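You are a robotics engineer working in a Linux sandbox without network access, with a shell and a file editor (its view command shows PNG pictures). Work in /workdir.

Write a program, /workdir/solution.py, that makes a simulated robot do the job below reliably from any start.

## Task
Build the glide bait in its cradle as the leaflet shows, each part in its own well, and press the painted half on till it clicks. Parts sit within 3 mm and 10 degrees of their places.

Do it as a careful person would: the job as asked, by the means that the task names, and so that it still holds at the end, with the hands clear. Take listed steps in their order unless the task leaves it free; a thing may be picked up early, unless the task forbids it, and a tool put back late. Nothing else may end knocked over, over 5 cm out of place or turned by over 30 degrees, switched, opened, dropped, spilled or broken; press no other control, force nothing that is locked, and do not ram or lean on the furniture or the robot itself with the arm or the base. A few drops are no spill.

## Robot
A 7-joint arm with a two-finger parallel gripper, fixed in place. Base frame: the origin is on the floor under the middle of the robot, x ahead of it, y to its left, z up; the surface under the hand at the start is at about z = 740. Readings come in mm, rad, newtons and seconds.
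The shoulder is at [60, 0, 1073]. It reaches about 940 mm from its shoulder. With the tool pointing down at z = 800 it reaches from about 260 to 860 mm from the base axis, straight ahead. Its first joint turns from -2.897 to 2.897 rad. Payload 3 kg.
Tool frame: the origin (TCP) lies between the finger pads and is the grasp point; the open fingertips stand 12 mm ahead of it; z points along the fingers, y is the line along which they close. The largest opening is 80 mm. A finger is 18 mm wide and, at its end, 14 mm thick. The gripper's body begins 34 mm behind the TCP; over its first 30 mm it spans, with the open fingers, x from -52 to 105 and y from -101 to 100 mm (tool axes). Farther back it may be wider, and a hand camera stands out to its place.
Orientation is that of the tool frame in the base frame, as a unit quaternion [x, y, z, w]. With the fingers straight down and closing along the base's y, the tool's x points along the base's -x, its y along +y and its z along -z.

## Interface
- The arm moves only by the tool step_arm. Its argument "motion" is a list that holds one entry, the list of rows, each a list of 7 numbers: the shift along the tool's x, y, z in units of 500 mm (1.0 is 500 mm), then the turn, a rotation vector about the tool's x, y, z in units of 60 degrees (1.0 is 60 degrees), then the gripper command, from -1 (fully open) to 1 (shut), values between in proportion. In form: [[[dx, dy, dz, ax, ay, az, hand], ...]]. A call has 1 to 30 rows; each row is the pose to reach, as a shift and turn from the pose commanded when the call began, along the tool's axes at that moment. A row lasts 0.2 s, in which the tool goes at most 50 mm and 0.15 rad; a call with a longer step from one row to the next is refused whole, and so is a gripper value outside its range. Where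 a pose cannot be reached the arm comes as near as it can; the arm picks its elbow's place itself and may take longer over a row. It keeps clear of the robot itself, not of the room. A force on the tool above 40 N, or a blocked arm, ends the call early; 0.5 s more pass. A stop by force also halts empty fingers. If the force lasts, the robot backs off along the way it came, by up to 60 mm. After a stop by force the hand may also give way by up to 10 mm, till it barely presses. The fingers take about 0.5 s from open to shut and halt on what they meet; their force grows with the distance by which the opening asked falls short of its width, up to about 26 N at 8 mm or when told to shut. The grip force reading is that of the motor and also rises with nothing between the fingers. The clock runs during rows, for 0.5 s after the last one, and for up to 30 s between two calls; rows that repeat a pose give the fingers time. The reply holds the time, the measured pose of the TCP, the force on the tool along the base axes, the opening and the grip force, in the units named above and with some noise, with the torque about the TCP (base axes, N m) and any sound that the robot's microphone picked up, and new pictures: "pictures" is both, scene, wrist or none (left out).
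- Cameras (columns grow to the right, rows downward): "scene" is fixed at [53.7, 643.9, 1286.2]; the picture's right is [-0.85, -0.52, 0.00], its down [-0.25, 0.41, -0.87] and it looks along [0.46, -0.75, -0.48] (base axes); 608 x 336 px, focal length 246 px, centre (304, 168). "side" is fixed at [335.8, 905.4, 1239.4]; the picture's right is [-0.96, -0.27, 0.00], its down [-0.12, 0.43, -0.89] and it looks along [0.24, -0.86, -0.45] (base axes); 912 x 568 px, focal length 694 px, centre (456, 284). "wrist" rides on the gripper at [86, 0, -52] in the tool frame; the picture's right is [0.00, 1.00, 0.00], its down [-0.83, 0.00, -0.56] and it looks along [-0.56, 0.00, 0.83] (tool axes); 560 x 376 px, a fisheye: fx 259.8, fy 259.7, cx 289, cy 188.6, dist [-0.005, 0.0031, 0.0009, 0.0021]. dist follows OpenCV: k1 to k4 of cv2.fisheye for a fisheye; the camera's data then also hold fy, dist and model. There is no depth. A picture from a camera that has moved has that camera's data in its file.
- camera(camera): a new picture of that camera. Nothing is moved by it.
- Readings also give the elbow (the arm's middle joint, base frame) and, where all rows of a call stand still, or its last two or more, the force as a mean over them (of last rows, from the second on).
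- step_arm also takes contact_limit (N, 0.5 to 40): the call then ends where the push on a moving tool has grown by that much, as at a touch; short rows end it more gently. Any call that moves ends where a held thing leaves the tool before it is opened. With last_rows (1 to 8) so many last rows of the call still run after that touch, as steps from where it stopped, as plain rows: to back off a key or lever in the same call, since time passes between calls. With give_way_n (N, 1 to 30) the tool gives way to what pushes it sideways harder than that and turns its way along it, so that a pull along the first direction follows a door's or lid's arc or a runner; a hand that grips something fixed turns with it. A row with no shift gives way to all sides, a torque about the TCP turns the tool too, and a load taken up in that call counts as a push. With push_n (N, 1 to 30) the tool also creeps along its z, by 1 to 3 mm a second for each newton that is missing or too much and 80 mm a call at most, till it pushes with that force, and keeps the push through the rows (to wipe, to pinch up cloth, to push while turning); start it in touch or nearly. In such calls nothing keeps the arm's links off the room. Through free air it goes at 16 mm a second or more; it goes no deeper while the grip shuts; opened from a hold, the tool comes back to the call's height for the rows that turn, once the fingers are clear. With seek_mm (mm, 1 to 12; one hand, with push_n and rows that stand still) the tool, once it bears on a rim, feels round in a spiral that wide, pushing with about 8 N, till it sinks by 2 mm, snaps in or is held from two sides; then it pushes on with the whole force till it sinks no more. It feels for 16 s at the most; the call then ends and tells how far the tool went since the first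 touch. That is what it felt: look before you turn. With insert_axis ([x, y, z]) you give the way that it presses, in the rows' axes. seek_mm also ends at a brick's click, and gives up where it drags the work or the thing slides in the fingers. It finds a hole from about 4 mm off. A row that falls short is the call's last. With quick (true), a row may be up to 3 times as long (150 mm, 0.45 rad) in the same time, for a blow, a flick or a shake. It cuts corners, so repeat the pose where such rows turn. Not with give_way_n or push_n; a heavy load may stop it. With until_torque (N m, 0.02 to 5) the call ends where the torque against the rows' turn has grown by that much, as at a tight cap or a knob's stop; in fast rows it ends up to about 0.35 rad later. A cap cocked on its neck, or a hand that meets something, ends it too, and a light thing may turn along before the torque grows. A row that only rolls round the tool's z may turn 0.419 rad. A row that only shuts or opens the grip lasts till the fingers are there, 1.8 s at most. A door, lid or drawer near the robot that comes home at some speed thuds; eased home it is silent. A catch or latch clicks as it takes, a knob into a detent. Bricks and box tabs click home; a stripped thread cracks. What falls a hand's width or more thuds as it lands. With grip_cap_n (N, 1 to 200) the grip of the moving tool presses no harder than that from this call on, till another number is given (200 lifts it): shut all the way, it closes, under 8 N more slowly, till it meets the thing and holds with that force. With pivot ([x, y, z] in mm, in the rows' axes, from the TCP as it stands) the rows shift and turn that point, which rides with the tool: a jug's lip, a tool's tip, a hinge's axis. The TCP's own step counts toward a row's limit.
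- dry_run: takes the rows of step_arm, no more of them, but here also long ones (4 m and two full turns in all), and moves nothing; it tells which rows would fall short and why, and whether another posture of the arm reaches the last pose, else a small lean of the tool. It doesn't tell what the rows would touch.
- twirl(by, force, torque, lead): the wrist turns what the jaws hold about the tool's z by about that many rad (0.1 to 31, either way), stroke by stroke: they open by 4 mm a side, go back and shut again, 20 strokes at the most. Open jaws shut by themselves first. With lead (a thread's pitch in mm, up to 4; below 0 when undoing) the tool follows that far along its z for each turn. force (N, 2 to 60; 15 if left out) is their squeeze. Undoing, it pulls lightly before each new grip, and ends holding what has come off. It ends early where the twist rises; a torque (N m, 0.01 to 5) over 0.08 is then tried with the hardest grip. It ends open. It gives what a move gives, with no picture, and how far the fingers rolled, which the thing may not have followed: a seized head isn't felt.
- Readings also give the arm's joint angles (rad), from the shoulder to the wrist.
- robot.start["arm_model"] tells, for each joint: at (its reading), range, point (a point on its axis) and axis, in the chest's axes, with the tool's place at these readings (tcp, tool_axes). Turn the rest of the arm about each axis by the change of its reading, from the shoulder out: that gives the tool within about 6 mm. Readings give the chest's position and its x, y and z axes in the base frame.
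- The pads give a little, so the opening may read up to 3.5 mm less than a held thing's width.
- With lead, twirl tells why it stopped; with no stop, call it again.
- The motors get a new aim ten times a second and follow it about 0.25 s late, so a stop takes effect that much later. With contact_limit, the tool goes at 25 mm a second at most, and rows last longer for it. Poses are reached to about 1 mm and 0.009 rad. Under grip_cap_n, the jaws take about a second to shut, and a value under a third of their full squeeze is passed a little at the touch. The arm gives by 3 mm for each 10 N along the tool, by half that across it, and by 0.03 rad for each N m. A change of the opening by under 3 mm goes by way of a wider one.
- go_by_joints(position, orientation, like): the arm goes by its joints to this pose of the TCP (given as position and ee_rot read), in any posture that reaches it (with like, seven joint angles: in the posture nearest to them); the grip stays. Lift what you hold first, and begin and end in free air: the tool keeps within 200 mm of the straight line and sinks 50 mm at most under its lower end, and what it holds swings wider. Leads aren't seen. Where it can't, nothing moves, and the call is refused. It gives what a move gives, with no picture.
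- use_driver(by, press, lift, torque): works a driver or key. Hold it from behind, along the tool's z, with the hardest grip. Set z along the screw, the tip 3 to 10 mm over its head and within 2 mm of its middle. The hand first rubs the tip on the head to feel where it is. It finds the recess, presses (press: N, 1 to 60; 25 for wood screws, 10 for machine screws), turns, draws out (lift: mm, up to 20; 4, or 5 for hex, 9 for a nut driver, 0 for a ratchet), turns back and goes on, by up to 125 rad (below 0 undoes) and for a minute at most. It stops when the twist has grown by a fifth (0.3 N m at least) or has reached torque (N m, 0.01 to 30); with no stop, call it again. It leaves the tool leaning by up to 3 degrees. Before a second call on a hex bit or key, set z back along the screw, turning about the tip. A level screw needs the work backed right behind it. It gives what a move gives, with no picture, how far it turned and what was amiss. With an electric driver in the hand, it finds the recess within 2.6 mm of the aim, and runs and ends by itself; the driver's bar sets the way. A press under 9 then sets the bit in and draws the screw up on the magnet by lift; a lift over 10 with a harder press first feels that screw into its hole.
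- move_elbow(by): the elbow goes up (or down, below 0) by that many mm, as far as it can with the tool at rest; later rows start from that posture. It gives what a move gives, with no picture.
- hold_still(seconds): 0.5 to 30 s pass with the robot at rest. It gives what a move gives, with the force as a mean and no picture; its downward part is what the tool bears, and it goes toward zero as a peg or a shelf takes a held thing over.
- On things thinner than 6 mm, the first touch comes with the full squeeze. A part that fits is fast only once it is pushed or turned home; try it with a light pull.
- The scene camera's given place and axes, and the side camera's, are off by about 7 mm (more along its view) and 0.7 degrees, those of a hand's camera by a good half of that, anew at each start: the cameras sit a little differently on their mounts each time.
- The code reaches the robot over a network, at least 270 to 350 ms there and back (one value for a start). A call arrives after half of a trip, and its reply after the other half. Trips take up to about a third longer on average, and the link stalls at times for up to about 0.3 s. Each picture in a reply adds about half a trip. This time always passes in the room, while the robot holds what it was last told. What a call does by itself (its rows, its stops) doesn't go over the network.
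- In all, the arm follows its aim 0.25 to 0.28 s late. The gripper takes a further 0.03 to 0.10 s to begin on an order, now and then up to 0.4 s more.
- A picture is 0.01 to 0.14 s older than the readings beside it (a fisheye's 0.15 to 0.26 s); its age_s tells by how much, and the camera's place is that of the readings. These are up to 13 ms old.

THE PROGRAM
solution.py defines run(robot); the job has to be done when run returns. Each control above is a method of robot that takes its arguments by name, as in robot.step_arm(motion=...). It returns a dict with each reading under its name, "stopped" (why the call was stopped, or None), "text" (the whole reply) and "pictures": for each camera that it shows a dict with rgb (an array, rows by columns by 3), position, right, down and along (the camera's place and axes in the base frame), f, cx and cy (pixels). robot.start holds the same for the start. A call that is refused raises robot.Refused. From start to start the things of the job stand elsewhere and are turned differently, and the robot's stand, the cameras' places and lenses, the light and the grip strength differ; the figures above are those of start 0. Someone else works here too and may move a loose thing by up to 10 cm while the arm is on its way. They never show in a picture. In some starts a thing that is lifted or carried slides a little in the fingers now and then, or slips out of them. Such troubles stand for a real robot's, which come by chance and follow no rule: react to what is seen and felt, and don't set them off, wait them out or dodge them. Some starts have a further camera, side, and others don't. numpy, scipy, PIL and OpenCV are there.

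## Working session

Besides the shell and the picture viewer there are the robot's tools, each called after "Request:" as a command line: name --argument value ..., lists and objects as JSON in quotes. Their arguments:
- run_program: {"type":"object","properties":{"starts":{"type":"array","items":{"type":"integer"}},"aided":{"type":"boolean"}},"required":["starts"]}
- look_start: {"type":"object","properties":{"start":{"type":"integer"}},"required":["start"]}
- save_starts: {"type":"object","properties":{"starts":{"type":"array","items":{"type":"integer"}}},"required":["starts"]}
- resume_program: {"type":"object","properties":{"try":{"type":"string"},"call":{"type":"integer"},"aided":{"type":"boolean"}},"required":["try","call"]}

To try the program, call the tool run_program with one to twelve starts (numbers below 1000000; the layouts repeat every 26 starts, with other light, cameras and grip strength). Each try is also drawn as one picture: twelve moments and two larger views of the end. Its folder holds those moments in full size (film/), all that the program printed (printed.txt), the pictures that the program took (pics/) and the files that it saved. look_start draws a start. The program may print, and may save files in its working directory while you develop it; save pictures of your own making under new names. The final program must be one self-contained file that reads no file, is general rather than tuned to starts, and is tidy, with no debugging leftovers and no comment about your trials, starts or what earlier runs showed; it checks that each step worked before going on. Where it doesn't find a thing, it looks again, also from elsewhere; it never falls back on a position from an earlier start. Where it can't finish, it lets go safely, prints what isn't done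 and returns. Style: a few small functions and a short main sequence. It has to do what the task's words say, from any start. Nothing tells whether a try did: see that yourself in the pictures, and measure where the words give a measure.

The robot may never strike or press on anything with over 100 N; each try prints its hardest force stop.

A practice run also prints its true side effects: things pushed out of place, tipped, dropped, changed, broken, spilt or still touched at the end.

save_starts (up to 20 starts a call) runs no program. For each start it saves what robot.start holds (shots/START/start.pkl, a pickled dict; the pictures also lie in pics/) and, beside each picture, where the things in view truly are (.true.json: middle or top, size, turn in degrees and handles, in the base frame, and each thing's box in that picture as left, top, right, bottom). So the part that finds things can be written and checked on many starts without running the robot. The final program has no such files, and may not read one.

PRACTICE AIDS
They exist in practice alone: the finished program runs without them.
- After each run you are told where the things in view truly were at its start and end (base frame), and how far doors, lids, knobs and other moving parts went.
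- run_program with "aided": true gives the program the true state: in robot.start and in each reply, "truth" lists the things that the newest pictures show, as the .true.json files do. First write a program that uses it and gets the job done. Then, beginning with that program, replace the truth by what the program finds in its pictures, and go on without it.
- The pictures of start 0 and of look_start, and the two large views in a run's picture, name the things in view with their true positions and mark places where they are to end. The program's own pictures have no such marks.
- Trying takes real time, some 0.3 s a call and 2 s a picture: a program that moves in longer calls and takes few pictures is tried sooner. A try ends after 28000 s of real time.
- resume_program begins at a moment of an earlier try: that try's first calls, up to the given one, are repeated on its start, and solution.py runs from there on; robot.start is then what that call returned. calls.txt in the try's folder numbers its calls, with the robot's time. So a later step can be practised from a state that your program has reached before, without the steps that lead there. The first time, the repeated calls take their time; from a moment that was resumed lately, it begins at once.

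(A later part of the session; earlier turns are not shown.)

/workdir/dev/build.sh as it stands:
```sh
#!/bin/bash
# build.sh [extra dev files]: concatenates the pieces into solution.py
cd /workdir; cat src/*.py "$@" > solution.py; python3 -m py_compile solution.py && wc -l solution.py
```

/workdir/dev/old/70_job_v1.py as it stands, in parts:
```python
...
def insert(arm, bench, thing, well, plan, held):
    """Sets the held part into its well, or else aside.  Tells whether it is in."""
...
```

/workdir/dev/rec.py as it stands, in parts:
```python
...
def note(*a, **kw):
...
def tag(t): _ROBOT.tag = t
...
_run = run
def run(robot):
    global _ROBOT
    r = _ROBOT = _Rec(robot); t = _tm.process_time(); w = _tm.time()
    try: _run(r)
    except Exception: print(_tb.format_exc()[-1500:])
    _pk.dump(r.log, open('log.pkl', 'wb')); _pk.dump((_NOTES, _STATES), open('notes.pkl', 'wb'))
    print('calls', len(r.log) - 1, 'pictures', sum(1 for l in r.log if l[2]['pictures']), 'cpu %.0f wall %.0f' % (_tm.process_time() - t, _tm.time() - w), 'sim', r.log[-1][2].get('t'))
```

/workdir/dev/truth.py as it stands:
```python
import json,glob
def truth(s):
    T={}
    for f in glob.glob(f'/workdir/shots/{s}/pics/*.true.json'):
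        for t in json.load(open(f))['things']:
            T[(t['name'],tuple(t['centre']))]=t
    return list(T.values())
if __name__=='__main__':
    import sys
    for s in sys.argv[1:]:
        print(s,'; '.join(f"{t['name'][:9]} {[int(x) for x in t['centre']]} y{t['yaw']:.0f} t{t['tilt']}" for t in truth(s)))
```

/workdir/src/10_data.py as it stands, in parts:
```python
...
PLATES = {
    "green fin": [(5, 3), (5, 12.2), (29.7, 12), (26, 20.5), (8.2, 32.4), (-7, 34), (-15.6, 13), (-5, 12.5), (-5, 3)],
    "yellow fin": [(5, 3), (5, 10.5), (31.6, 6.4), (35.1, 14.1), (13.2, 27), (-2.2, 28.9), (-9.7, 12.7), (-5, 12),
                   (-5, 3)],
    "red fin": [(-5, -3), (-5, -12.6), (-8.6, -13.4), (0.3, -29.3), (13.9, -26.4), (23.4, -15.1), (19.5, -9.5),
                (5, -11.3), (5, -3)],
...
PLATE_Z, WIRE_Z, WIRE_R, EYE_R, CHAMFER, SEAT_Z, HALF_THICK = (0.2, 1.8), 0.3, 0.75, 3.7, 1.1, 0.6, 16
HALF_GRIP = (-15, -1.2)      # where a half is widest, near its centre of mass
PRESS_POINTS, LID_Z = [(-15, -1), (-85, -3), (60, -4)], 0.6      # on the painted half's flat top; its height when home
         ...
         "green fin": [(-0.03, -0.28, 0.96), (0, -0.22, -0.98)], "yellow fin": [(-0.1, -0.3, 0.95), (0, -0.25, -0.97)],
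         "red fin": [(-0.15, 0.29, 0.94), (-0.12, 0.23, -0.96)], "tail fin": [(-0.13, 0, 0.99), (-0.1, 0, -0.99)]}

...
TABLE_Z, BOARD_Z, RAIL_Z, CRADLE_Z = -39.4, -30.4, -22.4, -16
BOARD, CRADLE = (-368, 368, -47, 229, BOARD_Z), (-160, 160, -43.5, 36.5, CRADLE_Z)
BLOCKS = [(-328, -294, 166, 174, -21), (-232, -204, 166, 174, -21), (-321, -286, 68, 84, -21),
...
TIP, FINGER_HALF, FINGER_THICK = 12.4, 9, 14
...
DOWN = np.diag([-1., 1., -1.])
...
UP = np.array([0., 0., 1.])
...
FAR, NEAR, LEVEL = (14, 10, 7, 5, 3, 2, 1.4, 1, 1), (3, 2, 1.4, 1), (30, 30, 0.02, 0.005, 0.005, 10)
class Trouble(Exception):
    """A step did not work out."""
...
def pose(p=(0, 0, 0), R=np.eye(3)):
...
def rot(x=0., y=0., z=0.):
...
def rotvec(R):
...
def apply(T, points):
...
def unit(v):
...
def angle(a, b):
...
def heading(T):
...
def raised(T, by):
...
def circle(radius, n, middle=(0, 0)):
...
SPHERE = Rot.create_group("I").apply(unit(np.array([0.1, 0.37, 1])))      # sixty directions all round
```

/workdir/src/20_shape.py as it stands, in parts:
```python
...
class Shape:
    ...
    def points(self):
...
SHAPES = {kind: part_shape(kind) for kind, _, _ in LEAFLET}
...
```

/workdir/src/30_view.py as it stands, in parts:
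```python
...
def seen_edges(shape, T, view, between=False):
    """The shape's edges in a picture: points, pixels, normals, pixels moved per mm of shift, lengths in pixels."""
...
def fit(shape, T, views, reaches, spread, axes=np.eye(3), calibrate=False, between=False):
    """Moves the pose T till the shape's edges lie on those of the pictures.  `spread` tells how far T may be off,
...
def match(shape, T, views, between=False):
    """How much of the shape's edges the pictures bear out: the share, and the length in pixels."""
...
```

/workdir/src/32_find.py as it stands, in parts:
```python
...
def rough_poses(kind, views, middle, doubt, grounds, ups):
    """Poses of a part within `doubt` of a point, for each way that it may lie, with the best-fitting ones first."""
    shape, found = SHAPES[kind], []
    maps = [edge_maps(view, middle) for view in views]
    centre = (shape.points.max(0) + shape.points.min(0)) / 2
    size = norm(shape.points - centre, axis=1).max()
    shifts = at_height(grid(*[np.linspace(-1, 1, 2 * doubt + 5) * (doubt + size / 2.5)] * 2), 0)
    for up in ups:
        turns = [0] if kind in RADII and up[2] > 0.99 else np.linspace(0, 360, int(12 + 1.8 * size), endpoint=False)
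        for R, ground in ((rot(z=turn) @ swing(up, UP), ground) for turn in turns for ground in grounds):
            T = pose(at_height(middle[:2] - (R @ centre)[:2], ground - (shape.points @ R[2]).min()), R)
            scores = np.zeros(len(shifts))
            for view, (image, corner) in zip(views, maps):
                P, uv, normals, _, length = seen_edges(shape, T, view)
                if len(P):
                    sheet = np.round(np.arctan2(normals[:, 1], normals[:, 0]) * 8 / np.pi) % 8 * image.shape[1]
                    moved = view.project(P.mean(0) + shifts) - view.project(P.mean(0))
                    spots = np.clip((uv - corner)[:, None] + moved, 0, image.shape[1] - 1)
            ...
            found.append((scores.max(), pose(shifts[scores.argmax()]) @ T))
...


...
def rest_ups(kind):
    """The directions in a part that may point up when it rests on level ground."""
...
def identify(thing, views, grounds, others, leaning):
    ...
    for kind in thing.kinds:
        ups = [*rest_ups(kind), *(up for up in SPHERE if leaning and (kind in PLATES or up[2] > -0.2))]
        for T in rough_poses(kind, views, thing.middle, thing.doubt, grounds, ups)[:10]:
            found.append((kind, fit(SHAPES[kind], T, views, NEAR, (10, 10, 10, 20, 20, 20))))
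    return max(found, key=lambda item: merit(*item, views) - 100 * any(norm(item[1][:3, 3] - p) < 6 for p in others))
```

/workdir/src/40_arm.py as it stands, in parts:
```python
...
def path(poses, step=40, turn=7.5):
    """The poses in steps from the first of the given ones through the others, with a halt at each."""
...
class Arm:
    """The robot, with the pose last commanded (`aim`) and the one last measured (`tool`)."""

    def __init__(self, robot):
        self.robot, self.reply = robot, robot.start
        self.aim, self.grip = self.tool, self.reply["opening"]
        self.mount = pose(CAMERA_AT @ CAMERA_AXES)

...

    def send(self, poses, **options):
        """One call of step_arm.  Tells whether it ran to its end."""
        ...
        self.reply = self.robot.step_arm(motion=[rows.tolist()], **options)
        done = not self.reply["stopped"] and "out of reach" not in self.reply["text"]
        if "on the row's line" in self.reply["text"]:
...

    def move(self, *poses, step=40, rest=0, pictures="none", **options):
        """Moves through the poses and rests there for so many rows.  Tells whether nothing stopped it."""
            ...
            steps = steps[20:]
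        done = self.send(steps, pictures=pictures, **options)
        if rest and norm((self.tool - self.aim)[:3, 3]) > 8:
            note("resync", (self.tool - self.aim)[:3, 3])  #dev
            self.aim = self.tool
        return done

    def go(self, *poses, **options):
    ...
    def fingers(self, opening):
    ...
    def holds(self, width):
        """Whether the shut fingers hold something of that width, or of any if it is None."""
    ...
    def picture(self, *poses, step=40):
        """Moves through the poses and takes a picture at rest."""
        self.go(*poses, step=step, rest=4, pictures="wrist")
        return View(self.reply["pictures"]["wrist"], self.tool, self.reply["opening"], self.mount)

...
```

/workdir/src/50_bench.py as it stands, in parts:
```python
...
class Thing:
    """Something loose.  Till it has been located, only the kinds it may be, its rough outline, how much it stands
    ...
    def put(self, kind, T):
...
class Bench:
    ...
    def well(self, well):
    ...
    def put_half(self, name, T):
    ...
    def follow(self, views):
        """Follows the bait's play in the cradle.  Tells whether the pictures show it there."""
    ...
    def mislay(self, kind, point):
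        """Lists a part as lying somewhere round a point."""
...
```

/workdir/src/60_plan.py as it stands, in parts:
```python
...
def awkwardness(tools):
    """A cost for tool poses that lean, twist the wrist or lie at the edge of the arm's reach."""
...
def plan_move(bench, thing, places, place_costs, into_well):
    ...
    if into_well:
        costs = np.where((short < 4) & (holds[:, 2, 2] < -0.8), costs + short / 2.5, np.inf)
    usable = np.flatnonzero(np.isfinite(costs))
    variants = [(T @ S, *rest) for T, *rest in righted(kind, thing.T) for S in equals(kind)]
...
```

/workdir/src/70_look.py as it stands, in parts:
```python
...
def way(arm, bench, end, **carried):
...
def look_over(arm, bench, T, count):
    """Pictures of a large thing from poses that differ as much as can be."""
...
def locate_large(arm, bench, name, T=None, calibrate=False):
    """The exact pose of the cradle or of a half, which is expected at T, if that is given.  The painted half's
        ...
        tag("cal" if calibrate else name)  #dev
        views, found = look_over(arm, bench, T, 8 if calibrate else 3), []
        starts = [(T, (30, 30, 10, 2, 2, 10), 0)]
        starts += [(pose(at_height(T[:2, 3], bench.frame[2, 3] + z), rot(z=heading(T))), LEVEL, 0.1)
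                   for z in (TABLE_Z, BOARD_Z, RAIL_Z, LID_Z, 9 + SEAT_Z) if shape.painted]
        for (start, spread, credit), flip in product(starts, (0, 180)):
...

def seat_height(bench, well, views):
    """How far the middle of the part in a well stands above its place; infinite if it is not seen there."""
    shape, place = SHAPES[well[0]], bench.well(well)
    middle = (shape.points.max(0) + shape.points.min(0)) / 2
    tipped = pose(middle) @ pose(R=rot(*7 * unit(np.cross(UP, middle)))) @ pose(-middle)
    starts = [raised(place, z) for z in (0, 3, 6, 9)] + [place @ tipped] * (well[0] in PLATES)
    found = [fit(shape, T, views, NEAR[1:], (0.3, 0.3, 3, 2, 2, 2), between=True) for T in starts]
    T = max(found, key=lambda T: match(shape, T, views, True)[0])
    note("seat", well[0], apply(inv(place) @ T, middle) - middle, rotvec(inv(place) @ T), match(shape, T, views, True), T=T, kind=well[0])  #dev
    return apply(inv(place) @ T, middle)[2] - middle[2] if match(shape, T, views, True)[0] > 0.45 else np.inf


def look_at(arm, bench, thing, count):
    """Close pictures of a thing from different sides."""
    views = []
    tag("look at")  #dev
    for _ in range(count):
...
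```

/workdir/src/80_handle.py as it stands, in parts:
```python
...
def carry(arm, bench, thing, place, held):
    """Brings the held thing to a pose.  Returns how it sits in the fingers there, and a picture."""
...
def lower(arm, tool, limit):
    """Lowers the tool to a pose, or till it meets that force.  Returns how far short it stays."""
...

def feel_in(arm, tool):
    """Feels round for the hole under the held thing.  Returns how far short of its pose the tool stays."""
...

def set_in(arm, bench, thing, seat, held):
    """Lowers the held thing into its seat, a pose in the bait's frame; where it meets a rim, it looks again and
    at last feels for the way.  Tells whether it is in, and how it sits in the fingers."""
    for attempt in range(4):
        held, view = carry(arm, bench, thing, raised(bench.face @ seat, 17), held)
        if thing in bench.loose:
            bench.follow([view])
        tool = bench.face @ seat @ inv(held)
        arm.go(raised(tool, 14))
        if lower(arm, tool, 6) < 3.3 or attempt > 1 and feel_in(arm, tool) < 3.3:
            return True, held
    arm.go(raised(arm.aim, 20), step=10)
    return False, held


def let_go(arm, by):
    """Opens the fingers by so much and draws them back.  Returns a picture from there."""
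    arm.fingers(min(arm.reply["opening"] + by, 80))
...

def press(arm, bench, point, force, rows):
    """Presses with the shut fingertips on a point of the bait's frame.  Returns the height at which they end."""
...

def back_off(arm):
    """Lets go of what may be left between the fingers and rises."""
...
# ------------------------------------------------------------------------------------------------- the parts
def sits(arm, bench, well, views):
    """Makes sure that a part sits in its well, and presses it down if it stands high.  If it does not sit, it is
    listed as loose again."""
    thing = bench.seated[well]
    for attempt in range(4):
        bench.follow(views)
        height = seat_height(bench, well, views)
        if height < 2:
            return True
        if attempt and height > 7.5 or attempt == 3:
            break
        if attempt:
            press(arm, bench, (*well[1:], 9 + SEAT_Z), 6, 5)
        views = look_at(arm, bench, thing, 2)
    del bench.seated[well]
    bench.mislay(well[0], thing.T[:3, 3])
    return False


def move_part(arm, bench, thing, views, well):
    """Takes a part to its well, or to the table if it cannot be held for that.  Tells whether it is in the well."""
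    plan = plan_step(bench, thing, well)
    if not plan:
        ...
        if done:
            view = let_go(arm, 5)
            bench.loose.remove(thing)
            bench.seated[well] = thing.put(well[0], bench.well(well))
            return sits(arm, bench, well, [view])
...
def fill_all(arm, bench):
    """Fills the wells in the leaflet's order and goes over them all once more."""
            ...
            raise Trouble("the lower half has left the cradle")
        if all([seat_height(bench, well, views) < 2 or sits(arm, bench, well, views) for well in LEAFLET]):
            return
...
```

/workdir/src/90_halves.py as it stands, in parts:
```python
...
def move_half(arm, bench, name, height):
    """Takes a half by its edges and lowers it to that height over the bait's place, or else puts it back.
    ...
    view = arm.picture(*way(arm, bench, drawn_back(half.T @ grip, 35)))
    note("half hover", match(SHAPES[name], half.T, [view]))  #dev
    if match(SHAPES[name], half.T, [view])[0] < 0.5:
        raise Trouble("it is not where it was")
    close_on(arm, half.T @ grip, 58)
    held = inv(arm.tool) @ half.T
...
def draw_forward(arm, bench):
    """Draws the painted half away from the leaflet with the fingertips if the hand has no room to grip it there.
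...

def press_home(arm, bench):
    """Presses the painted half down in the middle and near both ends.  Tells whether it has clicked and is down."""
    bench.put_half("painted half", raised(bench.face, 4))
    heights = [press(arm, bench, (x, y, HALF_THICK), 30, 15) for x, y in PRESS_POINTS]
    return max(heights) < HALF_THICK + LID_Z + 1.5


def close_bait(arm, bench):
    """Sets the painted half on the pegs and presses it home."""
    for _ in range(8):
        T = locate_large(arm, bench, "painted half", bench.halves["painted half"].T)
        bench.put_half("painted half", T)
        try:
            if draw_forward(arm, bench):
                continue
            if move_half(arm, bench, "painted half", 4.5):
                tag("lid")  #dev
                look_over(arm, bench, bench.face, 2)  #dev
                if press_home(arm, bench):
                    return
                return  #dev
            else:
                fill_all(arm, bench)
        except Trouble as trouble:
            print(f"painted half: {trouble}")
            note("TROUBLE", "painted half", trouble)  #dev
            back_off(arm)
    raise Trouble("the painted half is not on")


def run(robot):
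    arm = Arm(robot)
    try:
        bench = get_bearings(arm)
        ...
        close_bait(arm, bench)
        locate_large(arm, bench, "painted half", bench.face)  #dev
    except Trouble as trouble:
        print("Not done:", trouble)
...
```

```bash
cd /workdir && python3 - <<'E'
import sys;sys.path.insert(0,'dev')
from truth import truth
import collections
D=collections.defaultdict(list)
for s in range(26):
    for t in truth(s):
        D[t['name']].append(t['tilt'])
for k,v in D.items(): print(k,sorted(v))
E
```

```text
lower bait half [0, 0, 0, 0, 0, 0, 0, 0, 0, 0, 0, 0, 0, 0, 0, 0, 0, 0, 0, 0, 0, 0, 0, 0, 0, 0]
grey lead weight [0, 0, 0, 0, 0, 0, 0, 0, 0, 0, 0, 0, 0, 0, 0, 0, 0, 0, 0, 0, 0, 0, 0, 0, 0, 0, 0, 0, 0, 0, 0, 0, 0, 0, 0, 0, 0, 0, 0, 0, 0, 0, 0, 0, 0, 0, 0, 0, 0, 0, 0, 0, 0, 0, 0, 0, 0, 0, 0, 0, 0, 0, 0, 0, 0, 0, 0, 0, 0, 0, 0, 0, 0, 0, 0, 0, 0, 0, 0, 0, 0, 0, 0, 0, 0, 0, 0, 0, 0, 0, 0, 0, 0, 0, 0, 0, 0, 90, 90, 90, 90, 90, 90, 90]
brass rattle [0, 0, 0, 0, 0, 0, 0, 0, 0, 0, 0, 0, 0, 0, 0, 0, 0, 0, 0, 0, 0, 0, 0, 0, 0, 0, 0, 0, 0, 0, 0, 0, 0, 0, 0, 0, 0, 0, 0, 0, 0, 0, 0, 0, 0, 0, 0, 0, 0, 0, 0, 0, 0, 0, 0, 0, 0, 0, 0, 0, 0, 0, 0, 0, 0, 0, 0, 0, 0, 0, 0, 0, 0, 90, 90, 90, 90]
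blue dowel [0, 0, 0, 0, 0, 0, 0, 0, 0, 0, 0, 0, 0, 0, 0, 0, 0, 0, 0, 0, 0, 0, 0, 0, 0, 0, 0, 0, 0, 0, 0, 0, 0, 0, 0, 0, 0, 0, 0, 0, 0, 0, 0, 0, 0, 0, 0, 0, 0, 0]
short hook hanger [0, 0, 0, 0, 0, 0, 0, 0, 0, 0, 0, 0, 0, 0, 0, 0, 0, 2, 2, 23, 23, 23, 23, 23, 23, 23, 23, 23, 23, 23, 23, 23, 23, 23, 23, 23, 23, 23, 23, 23, 23, 23, 23, 23, 23, 25, 48, 48, 48, 90, 90, 90]
long line tie [0, 0, 0, 0, 0, 0, 0, 0, 0, 0, 0, 0, 0, 0, 0, 0, 0, 0, 0, 0, 1, 1, 26, 27, 90, 90]
green back fin [0, 0, 0, 0, 2, 15, 15, 15, 15, 15, 15, 15, 15, 15, 15, 15, 15, 15, 15, 15, 15, 15, 16, 19, 25, 31]
yellow back fin [0, 2, 18, 18, 18, 18, 18, 18, 18, 18, 18, 18, 18, 18, 18, 18, 18, 18, 18, 18, 18, 18, 18, 22, 33, 37]
red belly fin [0, 0, 0, 0, 1, 2, 17, 17, 17, 17, 17, 17, 17, 17, 17, 17, 17, 17, 17, 17, 17, 17, 17, 17, 41, 42]
orange tail fin [10, 14]
upper bait half [0]
```

```bash
cd /workdir && python3 - <<'E'
import re
def sub(f,a,b):
    s=open(f).read(); assert s.count(a)==1,(f,a,s.count(a)); open(f,'w').write(s.replace(a,b))
# data
sub('src/10_data.py','"tail fin": [(-0.13, 0, 0.99), (-0.1, 0, -0.99)]}','"tail fin": [(-0.13, 0, 0.99)]}')
# find
sub('src/32_find.py','''                P, uv, normals, _, length = seen_edges(shape, T, view)
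                if len(P):
''','''                P, uv, normals, _, length = (a[::thin] for a in seen_edges(shape, T, view))
                if len(P):
''')
sub('src/32_find.py','''    shape, found = SHAPES[kind], []
    maps =''','''    shape, found, thin = SHAPES[kind], [], 1 + (kind in PLATES) + (doubt > 6)
    maps =''')
sub('src/32_find.py','''        ups = [*rest_ups(kind), *(up for up in SPHERE if leaning and (kind in PLATES or up[2] > -0.2))]
        for T in rough_poses(kind, views, thing.middle, thing.doubt, grounds, ups)[:10]:
            found.append((kind, fit(SHAPES[kind], T, views, NEAR, (10, 10, 10, 20, 20, 20))))
''','''        rough = rough_poses(kind, views, thing.middle, thing.doubt, grounds, rest_ups(kind))[:10]
        if leaning:
            middle = thing.middle if thing.doubt <= 6 else Thing([], None).put(kind, rough[0]).middle
            ups = SPHERE[(SPHERE @ rest_ups(kind).T).max(1) > 0.6]
            rough += rough_poses(kind, views, middle, 6, grounds, ups)[:10]
        found += [(kind, fit(SHAPES[kind], T, views, NEAR, (10, 10, 10, 20, 20, 20))) for T in rough]
''')
# arm
sub('src/40_arm.py','''    """The robot, with the pose last commanded (`aim`) and the one last measured (`tool`)."""

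    def __init__(self, robot):
        self.robot, self.reply = robot, robot.start
''','''    """The robot, with the pose last commanded (`aim`), the one last measured (`tool`) and the sounds heard."""

    def __init__(self, robot):
        self.robot, self.reply, self.sounds = robot, robot.start, ""
''')
sub('src/40_arm.py','''        done = not self.reply["stopped"] and''','''        self.sounds += str(self.reply.get("heard", ""))
        note("HEARD", self.reply["heard"]) if self.reply.get("heard") else 0  #dev
        done = not self.reply["stopped"] and''')
sub('src/40_arm.py','''        done = self.send(steps, pictures=pictures, **options)
        if rest and norm((self.tool - self.aim)[:3, 3]) > 3:
            note("resync", (self.tool - self.aim)[:3, 3])  #dev
            self.aim = self.tool
        return done
'''.replace('> 3:','> 8:'),'''        return self.send(steps, pictures=pictures, **options)
''')
sub('src/40_arm.py','''        """Moves through the poses and takes a picture at rest."""
        self.go(*poses, step=step, rest=4, pictures="wrist")
''','''        """Moves through the poses and takes a picture at rest.  The aim, only roughly known after a stop, is
        drawn a little toward the pose measured there."""
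        self.go(*poses, step=step, rest=4, pictures="wrist")
        off = inv(self.aim) @ self.tool
        note("off", (self.tool - self.aim)[:3, 3], rotvec(off))  #dev
        self.aim = self.aim @ pose(0.12 * off[:3, 3], rot(*0.12 * rotvec(off)))
''')
# plan
sub('src/60_plan.py','''        costs = np.where((short < 4) & (holds[:, 2, 2] < -0.8), costs + short / 2.5, np.inf)
''','''        over_plate = (widths == 12) | (kind != "tail fin")
        costs = np.where((short < 4) & (holds[:, 2, 2] < -0.8) & over_plate, costs + short / 2.5, np.inf)
''')
# look
s=open('src/70_look.py').read()
a=s.index('def seat_height');b=s.index('def look_at')
s=s[:a]+'''def seat_height(bench, well, views):
    """How far the peg in a well stands above its place; infinite if it is not seen there."""
    shape, place = SHAPES[well[0]], bench.well(well)
    starts = [raised(place, z) for z in (0, 3, 6, 9)]
    if well[0] in PLATES:
        out = unit(shape.points.mean(0) * (1, 1, 0))
        edge = pose(out * (38 if well[0] == "tail fin" else 11))
        starts += [place @ edge @ pose(R=rot(*tilt * np.cross(UP, out))) @ inv(edge) for tilt in (3, 6, 9, 12)]
    found = [fit(shape, T, views, NEAR[1:], (0.3, 0.3, 2, 2, 2, 2), between=True) for T in starts]
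    share, height = max([(match(shape, T, views, True)[0], (T - place)[2, 3]) for T in found if (T - place)[2, 3] > -2]
                        + [(0.45, np.inf)])
    note("seat", well[0], height, share)  #dev
    return height


'''+s[b:]
open('src/70_look.py','w').write(s)
sub('src/70_look.py','''        views, found = look_over(arm, bench, T, 8 if calibrate else 3), []
''','''        views, found = look_over(arm, bench, T, 8 if calibrate else 5 if shape.painted else 3), []
''')
sub('src/70_look.py','''rot(z=heading(T))), LEVEL, 0.1)
                   for z in (TABLE_Z, BOARD_Z, RAIL_Z, LID_Z, 9 + SEAT_Z) if shape.painted]''','''rot(z=heading(T))), LEVEL, credit)
                   for z, credit in LID_LEVELS if shape.painted]''')
sub('src/10_data.py','''BOARD, CRADLE = (''','''LID_LEVELS = [(RAIL_Z, 0.15), (LID_Z, 0.15), (TABLE_Z, 0.05), (BOARD_Z, 0.05), (9 + SEAT_Z, 0.1)]      # and their credit
BOARD, CRADLE = (''')
E
python3 - <<'E'
def sub(f,a,b):
    s=open(f).read(); assert s.count(a)==1,(f,a,s.count(a)); open(f,'w').write(s.replace(a,b))
f='/workdir/src/80_handle.py'
s=open(f).read()
a=s.index('def feel_in');b=s.index('def let_go')
s=s[:a]+'''def set_in(arm, bench, thing, seat, held):
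    """Lowers the held thing into its seat, a pose in the bait's frame; where it meets a rim, it looks again and
    then tries the points round about.  Tells whether it is in, and how it sits in the fingers."""
    for attempt, aside in enumerate(np.vstack([np.zeros((2, 2)), circle(1.7, 6), circle(3.3, 10)])):
        if attempt in (0, 1, 2, 8):
            held, view = carry(arm, bench, thing, raised(bench.face @ seat, 17), held)
            if thing in bench.loose:
                bench.follow([view])
        tool = bench.face @ pose((*aside, 0)) @ seat @ inv(held)
        arm.go(raised(tool, 13), step=10)
        if lower(arm, tool, 5) < 3.3:
            return True, held
    arm.go(raised(arm.aim, 20), step=10)
    return False, held


'''+s[b:]
a=s.index('def press(');b=s.index('def back_off')
s=s[:a]+'''def upright_at(bench, point):
    """The tool's pose with the fingertips at a point of the bait's frame, closing along the bait."""
    tools = bench.face @ pose(np.add(point, TIP * UP), rot(z=np.array([90, 270])) @ DOWN)
    return tools[awkwardness(tools).argmin()]


def press(arm, bench, point, force):
    """Presses with the shut fingertips on a point of the bait's frame.  Returns how far above it they end."""
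    tool = upright_at(bench, point)
    arm.go(*way(arm, bench, raised(tool, 18)))
    arm.fingers(0)
    arm.move(raised(tool, -1 - force / 2), step=1.2, contact_limit=force)
    height = (arm.tool - tool)[2, 3]
    note("pressed", point, height, arm.reply["ft_force"], arm.reply["stopped"])  #dev
    arm.go(raised(tool, 25), step=10)
    return height


def ease_tail(arm, bench, well):
    """The tail fin overhangs and tips out of its well unless its peg leans on the well's front wall.  So it is
    pushed flat and forward, and then let go slowly from under a finger.  Returns a picture of it."""
    tool = upright_at(bench, (*well[1:], 2.8))
    if angle(arm.aim[:3, 0], tool[:3, 0]) > 90 and arm.grip == 0:
        tool = tool @ pose(R=rot(z=180))
    held = arm.grip == 0
    arm.fingers(20)
    arm.go(*([raised(tool, 2)] if held else way(arm, bench, raised(tool, 20)) + [raised(tool, 11)]), rest=2)
    arm.move(tool, step=0.7, contact_limit=4)
    arm.fingers(0)
    arm.go(pose(-0.8 * bench.face[:3, 0]) @ arm.aim, rest=3)
    arm.fingers(20)
    tag("ease")  #dev
    return arm.picture(raised(arm.aim, 12), step=0.7)


'''+s[b:]
a=s.index('def sits(');b=s.index('def move_part')
s=s[:a]+'''def sits(arm, bench, well, views):
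    """Makes sure that a part sits in its well, and presses it down if it stands high.  If it does not sit, it is
    listed as loose again."""
    thing = bench.seated[well]
    for attempt in range(8):
        bench.follow(views)
        height = seat_height(bench, well, views)
        if height < SEATED:
            return True
        if attempt and height > 10 or attempt == (7 if well[0] == "tail fin" else 3):
            break
        if well[0] == "tail fin" and height < 10:
            ease_tail(arm, bench, well)
        elif attempt:
            press(arm, bench, (*well[1:], 9 + SEAT_Z), 5)
        views = look_at(arm, bench, thing, 2)
    del bench.seated[well]
    bench.mislay(well[0], thing.T[:3, 3])
    return False


'''+s[b:]
s=s.replace('''            view = let_go(arm, 5)
            bench.loose.remove(thing)
''','''            view = ease_tail(arm, bench, well) if well[0] == "tail fin" else let_go(arm, 5)
            bench.loose.remove(thing)
''').replace('seat_height(bench, well, views) < 2 or','seat_height(bench, well, views) < SEATED or')
open(f,'w').write(s)
sub('/workdir/src/10_data.py','HALF_GRIP = (-15, -1.2) ','SEATED = 2.6      # how high a peg may be seen to stand in its well\nHALF_GRIP = (-15, -1.2) ')
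f='/workdir/src/90_halves.py'
sub(f,'''    note("half hover", match(SHAPES[name], half.T, [view]))  #dev
    if match(SHAPES[name], half.T, [view])[0] < 0.5:
        raise Trouble("it is not where it was")
''','''    T = fit(SHAPES[name], half.T, [view], (5, *NEAR), (1, 1, 0.02, 0.005, 0.005, 0.3), between=True)
    note("half hover", apply(inv(half.T), T[:3, 3]), heading(inv(half.T) @ T), match(SHAPES[name], T, [view], True))  #dev
    if match(SHAPES[name], T, [view], True)[0] < 0.5 or norm((T - half.T)[:3, 3]) > 3:
        raise Trouble("it is not where it was")
''')
s=open(f).read()
a=s.index('def press_home');b=s.index('def run(')
s=s[:a]+'''def press_home(arm, bench):
    """Presses the painted half down in the middle, then near its ends, till it has clicked and is down."""
    bench.put_half("painted half", raised(bench.face, 4))
    for (x, y), force in zip(PRESS_POINTS * 2, (18, 18, 18, 30, 30, 30)):
        if press(arm, bench, (x, y, HALF_THICK + LID_Z), force) < 2 and "snap" in arm.sounds:
            return True
    return False


def close_bait(arm, bench):
    """Sets the painted half on the pegs, presses it home and looks whether it lies there."""
    for _ in range(8):
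        T = locate_large(arm, bench, "painted half", bench.halves["painted half"].T)
        bench.put_half("painted half", T)
        if "snap" in arm.sounds:
            if norm(apply(inv(bench.face), T[:3, 3])) > 4:
                break
            return
        try:
            if draw_forward(arm, bench):
                continue
            if not move_half(arm, bench, "painted half", 4.5):
                fill_all(arm, bench)
            elif not press_home(arm, bench):
                break
        except Trouble as trouble:
            print(f"painted half: {trouble}")
            note("TROUBLE", "painted half", trouble)  #dev
            back_off(arm)
    raise Trouble("the painted half has not clicked home")


'''+s[b:]
s=s.replace('''        locate_large(arm, bench, "painted half", bench.face)  #dev
''','''        print("Done: the glide bait is built and has clicked shut.")
''')
open(f,'w').write(s)
E
cd /workdir; dev/build.sh dev/rec.py
```

```text
1580 solution.py
```

```bash
cd /workdir && python3 - <<'E'
def sub(f,a,b):
    s=open(f).read(); assert s.count(a)==1,(f,a,s.count(a)); open(f,'w').write(s.replace(a,b))
sub('src/80_handle.py','''    if angle(arm.aim[:3, 0], tool[:3, 0]) > 90 and arm.grip == 0:
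        tool = tool @ pose(R=rot(z=180))
    held = arm.grip == 0
    arm.fingers(20)
    arm.go(*([raised(tool, 2)] if held else way(arm, bench, raised(tool, 20)) + [raised(tool, 11)]), rest=2)
''','''    arm.fingers(20)
    if norm((arm.aim - tool)[:3, 3]) < 16:
        tool = tool @ pose(R=rot(z=180 * (angle(arm.aim[:3, 0], tool[:3, 0]) > 90)))
        arm.go(raised(tool, 2), step=2)
    else:
        arm.go(*way(arm, bench, raised(tool, 24)), raised(tool, 12), rest=2)
''')
sub('src/80_handle.py','arm.picture(raised(arm.aim, 12), step=0.7)','arm.picture(raised(arm.aim, 18), step=0.7)')
sub('src/90_halves.py','''    """Sets the painted half on the pegs, presses it home and looks whether it lies there."""
''','''    """Sets the painted half on the pegs, presses it home and looks whether it lies there."""
    arm.sounds = ""
''')
E
dev/build.sh dev/rec.py
cat > /tmp/mon.sh <<'E'
while true; do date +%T; free -m | sed -n 2p; ps -eo rss,pcpu,cmd --sort=-rss | head -4 | cut -c1-100; sleep 120; done
E
nohup bash /tmp/mon.sh > /tmp/mon.txt 2>&1 &
```

```text
1582 solution.py
```

Request:
run_program --starts '[27,32,37,26,28,30]'

```text
start 27: the program ran to its end; ended at 2293 s after 791 calls; force stops 0; side effects: none; picture: runs/021_start27/film.png
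truly, at the start (base frame, mm): lower bait half middle [656.0, 254.0, 765.0], turned -90.0 degrees; grey lead weight middle [835.0, -34.0, 749.0], turned -154.0 degrees; grey lead weight middle [567.0, -67.0, 758.0], turned -174.0 degrees; grey lead weight middle [769.0, -164.0, 758.0], turned 18.0 degrees; grey lead weight middle [760.0, -31.0, 758.0], turned 44.0 degrees; brass rattle middle [512.0, -221.0, 749.0], turned 92.0 degrees; brass rattle middle [587.0, -31.0, 758.0], turned -118.0 degrees; brass rattle middle [543.0, -22.0, 758.0], turned -52.0 degrees; blue dowel middle [700.0, -92.0, 758.0], turned 51.0 degrees; blue dowel middle [583.0, -185.0, 749.0], turned -91.0 degrees; short hook hanger middle [661.0, -83.0, 754.0], turned 112.0 degrees; short hook hanger middle [666.0, -233.0, 749.0], turned -79.0 degrees; long line tie middle [506.0, -170.0, 749.0], turned -104.0 degrees; green back fin middle [727.0, 396.0, 758.0], turned -14.0 degrees; yellow back fin middle [528.0, 615.0, 745.0], turned 74.0 degrees; red belly fin middle [648.0, 484.0, 758.0], turned -96.0 degrees
truly, at the end (base frame, mm): lower bait half middle [559.0, 200.0, 771.0], turned -90.0 degrees; grey lead weight middle [546.0, 180.0, 780.0], turned 145.0 degrees; grey lead weight middle [547.0, 281.0, 780.0], turned -104.0 degrees; grey lead weight middle [545.0, 220.0, 780.0], turned 106.0 degrees; grey lead weight middle [545.0, 240.0, 780.0], turned 148.0 degrees; brass rattle middle [565.0, 260.0, 780.0], turned -163.0 degrees; brass rattle middle [565.0, 201.0, 780.0], turned -104.0 degrees; brass rattle middle [558.0, 160.0, 780.0], turned 27.0 degrees; blue dowel middle [556.0, 120.0, 780.0], turned 134.0 degrees; blue dowel middle [559.0, 299.0, 780.0], turned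 -133.0 degrees; short hook hanger middle [530.0, 260.0, 780.0], turned -90.0 degrees; short hook hanger middle [530.0, 200.0, 780.0], turned -90.0 degrees; long line tie middle [556.0, 334.0, 780.0], turned -90.0 degrees; green back fin middle [593.0, 233.0, 779.0], turned -90.0 degrees; yellow back fin middle [587.0, 167.0, 779.0], turned -90.0 degrees; red belly fin middle [532.0, 133.0, 779.0], turned -90.0 degrees
weight: the fingers met something on their way
weight: the fingers met something on their way
dowel: stopped in row 12: the held thing left the tool; the commanded pose is now the measured one
red fin: stopped in row 8: the held thing left the tool; the commanded pose is now the measured one
Done: the glide bait is built and has clicked shut.
calls 791 pictures 315 cpu 723 wall 3669 sim 2292.6

start 32: the program ran to its end; ended at 1267 s after 385 calls; force stops 0; side effects: none; picture: runs/021_start32/film.png
truly, at the start (base frame, mm): lower bait half middle [503.0, 502.0, 765.0], turned -45.0 degrees; grey lead weight middle [373.0, 289.0, 749.0], turned -50.0 degrees; grey lead weight middle [640.0, 326.0, 758.0], turned -1.0 degrees; grey lead weight middle [548.0, 271.0, 758.0], turned 95.0 degrees; grey lead weight middle [612.0, 309.0, 758.0], turned 144.0 degrees; brass rattle middle [582.0, 299.0, 758.0], turned -149.0 degrees; brass rattle middle [745.0, 179.0, 749.0], turned -45.0 degrees; brass rattle middle [730.0, 369.0, 758.0], turned 150.0 degrees; blue dowel middle [660.0, 349.0, 758.0], turned 119.0 degrees; blue dowel middle [780.0, 196.0, 749.0], turned -167.0 degrees; short hook hanger middle [600.0, 338.0, 754.0], turned 139.0 degrees; short hook hanger middle [587.0, 203.0, 750.0], turned -4.0 degrees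; long line tie middle [745.0, 464.0, 744.0], turned -47.0 degrees; green back fin middle [401.0, 652.0, 754.0], turned 45.0 degrees; yellow back fin middle [285.0, 732.0, 754.0], turned -9.0 degrees; red belly fin middle [329.0, 666.0, 754.0], turned 45.0 degrees
truly, at the end (base frame, mm): lower bait half middle [430.0, 430.0, 771.0], turned -44.0 degrees; grey lead weight middle [364.0, 478.0, 780.0], turned -30.0 degrees; grey lead weight middle [406.0, 434.0, 780.0], turned 60.0 degrees; grey lead weight middle [392.0, 448.0, 780.0], turned 140.0 degrees; grey lead weight middle [435.0, 407.0, 780.0], turned -162.0 degrees; brass rattle middle [434.0, 434.0, 780.0], turned -172.0 degrees; brass rattle middle [457.0, 402.0, 780.0], turned 55.0 degrees; brass rattle middle [391.0, 477.0, 780.0], turned 180.0 degrees; blue dowel middle [484.0, 372.0, 780.0], turned -179.0 degrees; blue dowel middle [360.0, 499.0, 780.0], turned -129.0 degrees; short hook hanger middle [410.0, 410.0, 780.0], turned -45.0 degrees; short hook hanger middle [367.0, 452.0, 780.0], turned -44.0 degrees; long line tie middle [332.0, 522.0, 780.0], turned -44.0 degrees; green back fin middle [430.0, 478.0, 779.0], turned -44.0 degrees; yellow back fin middle [473.0, 427.0, 779.0], turned -45.0 degrees; red belly fin middle [459.0, 364.0, 779.0], turned -45.0 degrees
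Done: the glide bait is built and has clicked shut.
calls 385 pictures 173 cpu 596 wall 2180 sim 1267.0

start 37: the program ran to its end; ended at 1414 s after 356 calls; force stops 0; side effects: none; picture: runs/021_start37/film.png
truly, at the start (base frame, mm): lower bait half middle [503.0, 502.0, 765.0], turned -45.0 degrees; grey lead weight middle [731.0, 486.0, 746.0], turned -45.0 degrees; grey lead weight middle [666.0, 157.0, 758.0], turned -33.0 degrees; grey lead weight middle [694.0, 412.0, 758.0], turned -28.0 degrees; grey lead weight middle [739.0, 172.0, 749.0], turned 179.0 degrees; brass rattle middle [724.0, 424.0, 758.0], turned -179.0 degrees; brass rattle middle [632.0, 399.0, 758.0], turned 141.0 degrees; brass rattle middle [825.0, 123.0, 749.0], turned 103.0 degrees; blue dowel middle [859.0, 237.0, 749.0], turned -94.0 degrees; blue dowel middle [569.0, 226.0, 758.0], turned 137.0 degrees; short hook hanger middle [533.0, 247.0, 749.0], turned 65.0 degrees; short hook hanger middle [620.0, 316.0, 758.0], turned 76.0 degrees; long line tie middle [597.0, 261.0, 758.0], turned 113.0 degrees; green back fin middle [292.0, 821.0, 750.0], turned -165.0 degrees; yellow back fin middle [316.0, 623.0, 758.0], turned -66.0 degrees; red belly fin middle [382.0, 699.0, 758.0], turned 114.0 degrees
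truly, at the end (base frame, mm): lower bait half middle [431.0, 429.0, 771.0], turned -46.0 degrees; grey lead weight middle [406.0, 434.0, 780.0], turned 0.0 degrees; grey lead weight middle [393.0, 449.0, 780.0], turned 19.0 degrees; grey lead weight middle [366.0, 478.0, 780.0], turned 13.0 degrees; grey lead weight middle [435.0, 407.0, 780.0], turned -117.0 degrees; brass rattle middle [435.0, 434.0, 780.0], turned -140.0 degrees; brass rattle middle [393.0, 477.0, 780.0], turned -112.0 degrees; blue dowel middle [362.0, 500.0, 780.0], turned -30.0 degrees; blue dowel middle [485.0, 370.0, 780.0], turned -172.0 degrees; short hook hanger middle [410.0, 410.0, 780.0], turned -46.0 degrees; short hook hanger middle [368.0, 452.0, 780.0], turned -45.0 degrees; long line tie middle [334.0, 523.0, 780.0], turned -46.0 degrees; green back fin middle [432.0, 477.0, 779.0], turned -46.0 degrees; yellow back fin middle [339.0, 657.0, 762.0], turned 103.0 degrees; red belly fin middle [382.0, 699.0, 758.0], turned 114.0 degrees; orange tail fin middle [211.0, 760.0, 748.0], turned 38.0 degrees
green fin: the arm fell short
yellow fin: stopped in row 11: the held thing left the tool; the commanded pose is now the measured one
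Not done: no yellow fin is to be found
calls 356 pictures 213 cpu 695 wall 2312 sim 1414.3

start 26: the program ran to its end; ended at 1467 s after 471 calls; force stops 0; side effects: none; picture: runs/021_start26/film.png
truly, at the start (base frame, mm): lower bait half middle [661.0, 49.0, 765.0], turned -90.0 degrees; grey lead weight middle [492.0, -214.0, 746.0], turned -91.0 degrees; grey lead weight middle [688.0, -318.0, 758.0], turned 177.0 degrees; grey lead weight middle [671.0, -151.0, 758.0], turned 145.0 degrees; grey lead weight middle [648.0, -239.0, 758.0], turned -127.0 degrees; brass rattle middle [604.0, -284.0, 758.0], turned 156.0 degrees; brass rattle middle [739.0, -327.0, 749.0], turned 147.0 degrees; brass rattle middle [615.0, -328.0, 749.0], turned -90.0 degrees; blue dowel middle [800.0, -151.0, 749.0], turned -116.0 degrees; blue dowel middle [610.0, -174.0, 758.0], turned -76.0 degrees; short hook hanger middle [796.0, -185.0, 750.0], turned 66.0 degrees; short hook hanger middle [577.0, -204.0, 754.0], turned 57.0 degrees; long line tie middle [497.0, -365.0, 749.0], turned 53.0 degrees; green back fin middle [616.0, 447.0, 745.0], turned 125.0 degrees; yellow back fin middle [721.0, 440.0, 747.0], turned 47.0 degrees; red belly fin middle [659.0, 325.0, 754.0], turned -71.0 degrees
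truly, at the end (base frame, mm): lower bait half middle [558.0, 50.0, 771.0], turned -90.0 degrees; grey lead weight middle [544.0, 70.0, 780.0], turned -75.0 degrees; grey lead weight middle [545.0, 30.0, 780.0], turned -148.0 degrees; grey lead weight middle [546.0, 130.0, 780.0], turned 179.0 degrees; grey lead weight middle [544.0, 90.0, 780.0], turned -74.0 degrees; brass rattle middle [557.0, 10.0, 780.0], turned -138.0 degrees; brass rattle middle [564.0, 110.0, 780.0], turned -168.0 degrees; brass rattle middle [564.0, 50.0, 780.0], turned -54.0 degrees; blue dowel middle [557.0, 148.0, 780.0], turned -45.0 degrees; blue dowel middle [555.0, -30.0, 780.0], turned -75.0 degrees; short hook hanger middle [529.0, 50.0, 780.0], turned -90.0 degrees; short hook hanger middle [529.0, 110.0, 780.0], turned -90.0 degrees; long line tie middle [554.0, 184.0, 780.0], turned -90.0 degrees; green back fin middle [591.0, 83.0, 779.0], turned -90.0 degrees; yellow back fin middle [586.0, 17.0, 779.0], turned -90.0 degrees; red belly fin middle [532.0, -18.0, 779.0], turned -90.0 degrees
Done: the glide bait is built and has clicked shut.
calls 471 pictures 189 cpu 598 wall 2426 sim 1466.6

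start 28: the program ran to its end; ended at 415 s after 129 calls; force stops 0; side effects: none; picture: runs/021_start28/film.png
truly, at the start (base frame, mm): lower bait half middle [468.0, 537.0, 765.0], turned -45.0 degrees; grey lead weight middle [610.0, 214.0, 758.0], turned 4.0 degrees; grey lead weight middle [569.0, 374.0, 758.0], turned 103.0 degrees; grey lead weight middle [835.0, 286.0, 749.0], turned 144.0 degrees; grey lead weight middle [496.0, 307.0, 758.0], turned 74.0 degrees; brass rattle middle [691.0, 306.0, 758.0], turned 175.0 degrees; brass rattle middle [624.0, 241.0, 758.0], turned -174.0 degrees; brass rattle middle [743.0, 351.0, 758.0], turned 36.0 degrees; blue dowel middle [658.0, 328.0, 758.0], turned 89.0 degrees; blue dowel middle [708.0, 418.0, 758.0], turned -86.0 degrees; short hook hanger middle [704.0, 191.0, 749.0], turned 161.0 degrees; short hook hanger middle [709.0, 374.0, 754.0], turned -74.0 degrees; long line tie middle [763.0, 268.0, 744.0], turned 103.0 degrees; green back fin middle [300.0, 694.0, 754.0], turned -100.0 degrees; yellow back fin middle [148.0, 734.0, 754.0], turned 125.0 degrees; red belly fin middle [250.0, 728.0, 758.0], turned 147.0 degrees
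truly, at the end (base frame, mm): lower bait half middle [396.0, 465.0, 771.0], turned -45.0 degrees; grey lead weight middle [610.0, 214.0, 758.0], turned 4.0 degrees; grey lead weight middle [569.0, 374.0, 758.0], turned 103.0 degrees; grey lead weight middle [835.0, 286.0, 749.0], turned 144.0 degrees; grey lead weight middle [496.0, 307.0, 758.0], turned 74.0 degrees; brass rattle middle [691.0, 306.0, 758.0], turned 175.0 degrees; brass rattle middle [629.0, 211.0, 758.0], turned -168.0 degrees; brass rattle middle [743.0, 351.0, 758.0], turned 36.0 degrees; blue dowel middle [658.0, 328.0, 758.0], turned 89.0 degrees; blue dowel middle [708.0, 418.0, 758.0], turned -86.0 degrees; short hook hanger middle [704.0, 191.0, 749.0], turned 161.0 degrees; short hook hanger middle [709.0, 374.0, 754.0], turned -74.0 degrees; long line tie middle [763.0, 268.0, 744.0], turned 103.0 degrees; green back fin middle [300.0, 694.0, 754.0], turned -100.0 degrees; yellow back fin middle [148.0, 734.0, 754.0], turned 125.0 degrees; red belly fin middle [250.0, 728.0, 758.0], turned 147.0 degrees
weight: the fingers met something on their way
weight: the fingers met something on their way
weight: the fingers met something on their way
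weight: the fingers met something on their way
weight: the fingers met something on their way
weight: the fingers met something on their way
weight: the fingers met something on their way
weight: the fingers met something on their way
Not done: a weight is not in its well
calls 129 pictures 86 cpu 112 wall 739 sim 414.7

start 30: the program ran to its end; ended at 1377 s after 429 calls; force stops 0; side effects: none; picture: runs/021_start30/film.png
truly, at the start (base frame, mm): lower bait half middle [661.0, 199.0, 765.0], turned -90.0 degrees; grey lead weight middle [580.0, -13.0, 758.0], turned 135.0 degrees; grey lead weight middle [770.0, 33.0, 758.0], turned 156.0 degrees; grey lead weight middle [541.0, -131.0, 758.0], turned -70.0 degrees; grey lead weight middle [589.0, 16.0, 758.0], turned -119.0 degrees; brass rattle middle [784.0, -17.0, 758.0], turned 60.0 degrees; brass rattle middle [713.0, -70.0, 758.0], turned 158.0 degrees; brass rattle middle [760.0, -147.0, 758.0], turned 81.0 degrees; blue dowel middle [691.0, -11.0, 758.0], turned -152.0 degrees; blue dowel middle [501.0, -186.0, 749.0], turned 29.0 degrees; short hook hanger middle [742.0, -11.0, 754.0], turned 48.0 degrees; short hook hanger middle [700.0, -124.0, 754.0], turned 85.0 degrees; long line tie middle [647.0, -2.0, 758.0], turned -47.0 degrees; green back fin middle [714.0, 576.0, 750.0], turned -86.0 degrees; yellow back fin middle [734.0, 458.0, 754.0], turned -104.0 degrees; red belly fin middle [688.0, 390.0, 754.0], turned 76.0 degrees
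truly, at the end (base frame, mm): lower bait half middle [558.0, 200.0, 771.0], turned -90.0 degrees; grey lead weight middle [545.0, 221.0, 780.0], turned 135.0 degrees; grey lead weight middle [544.0, 241.0, 780.0], turned -122.0 degrees; grey lead weight middle [547.0, 281.0, 780.0], turned -25.0 degrees; grey lead weight middle [545.0, 181.0, 780.0], turned -145.0 degrees; brass rattle middle [557.0, 161.0, 780.0], turned 165.0 degrees; brass rattle middle [565.0, 261.0, 780.0], turned -141.0 degrees; brass rattle middle [564.0, 201.0, 780.0], turned 160.0 degrees; blue dowel middle [559.0, 298.0, 780.0], turned -119.0 degrees; blue dowel middle [554.0, 121.0, 780.0], turned 74.0 degrees; short hook hanger middle [530.0, 261.0, 780.0], turned -90.0 degrees; short hook hanger middle [530.0, 201.0, 780.0], turned -91.0 degrees; long line tie middle [556.0, 335.0, 780.0], turned -90.0 degrees; green back fin middle [592.0, 234.0, 780.0], turned -90.0 degrees; yellow back fin middle [586.0, 167.0, 779.0], turned -90.0 degrees; red belly fin middle [531.0, 133.0, 779.0], turned -91.0 degrees
green fin: the fingers did not close on it as planned
Done: the glide bait is built and has clicked shut.
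calls 429 pictures 183 cpu 305 wall 1934 sim 1376.5
```

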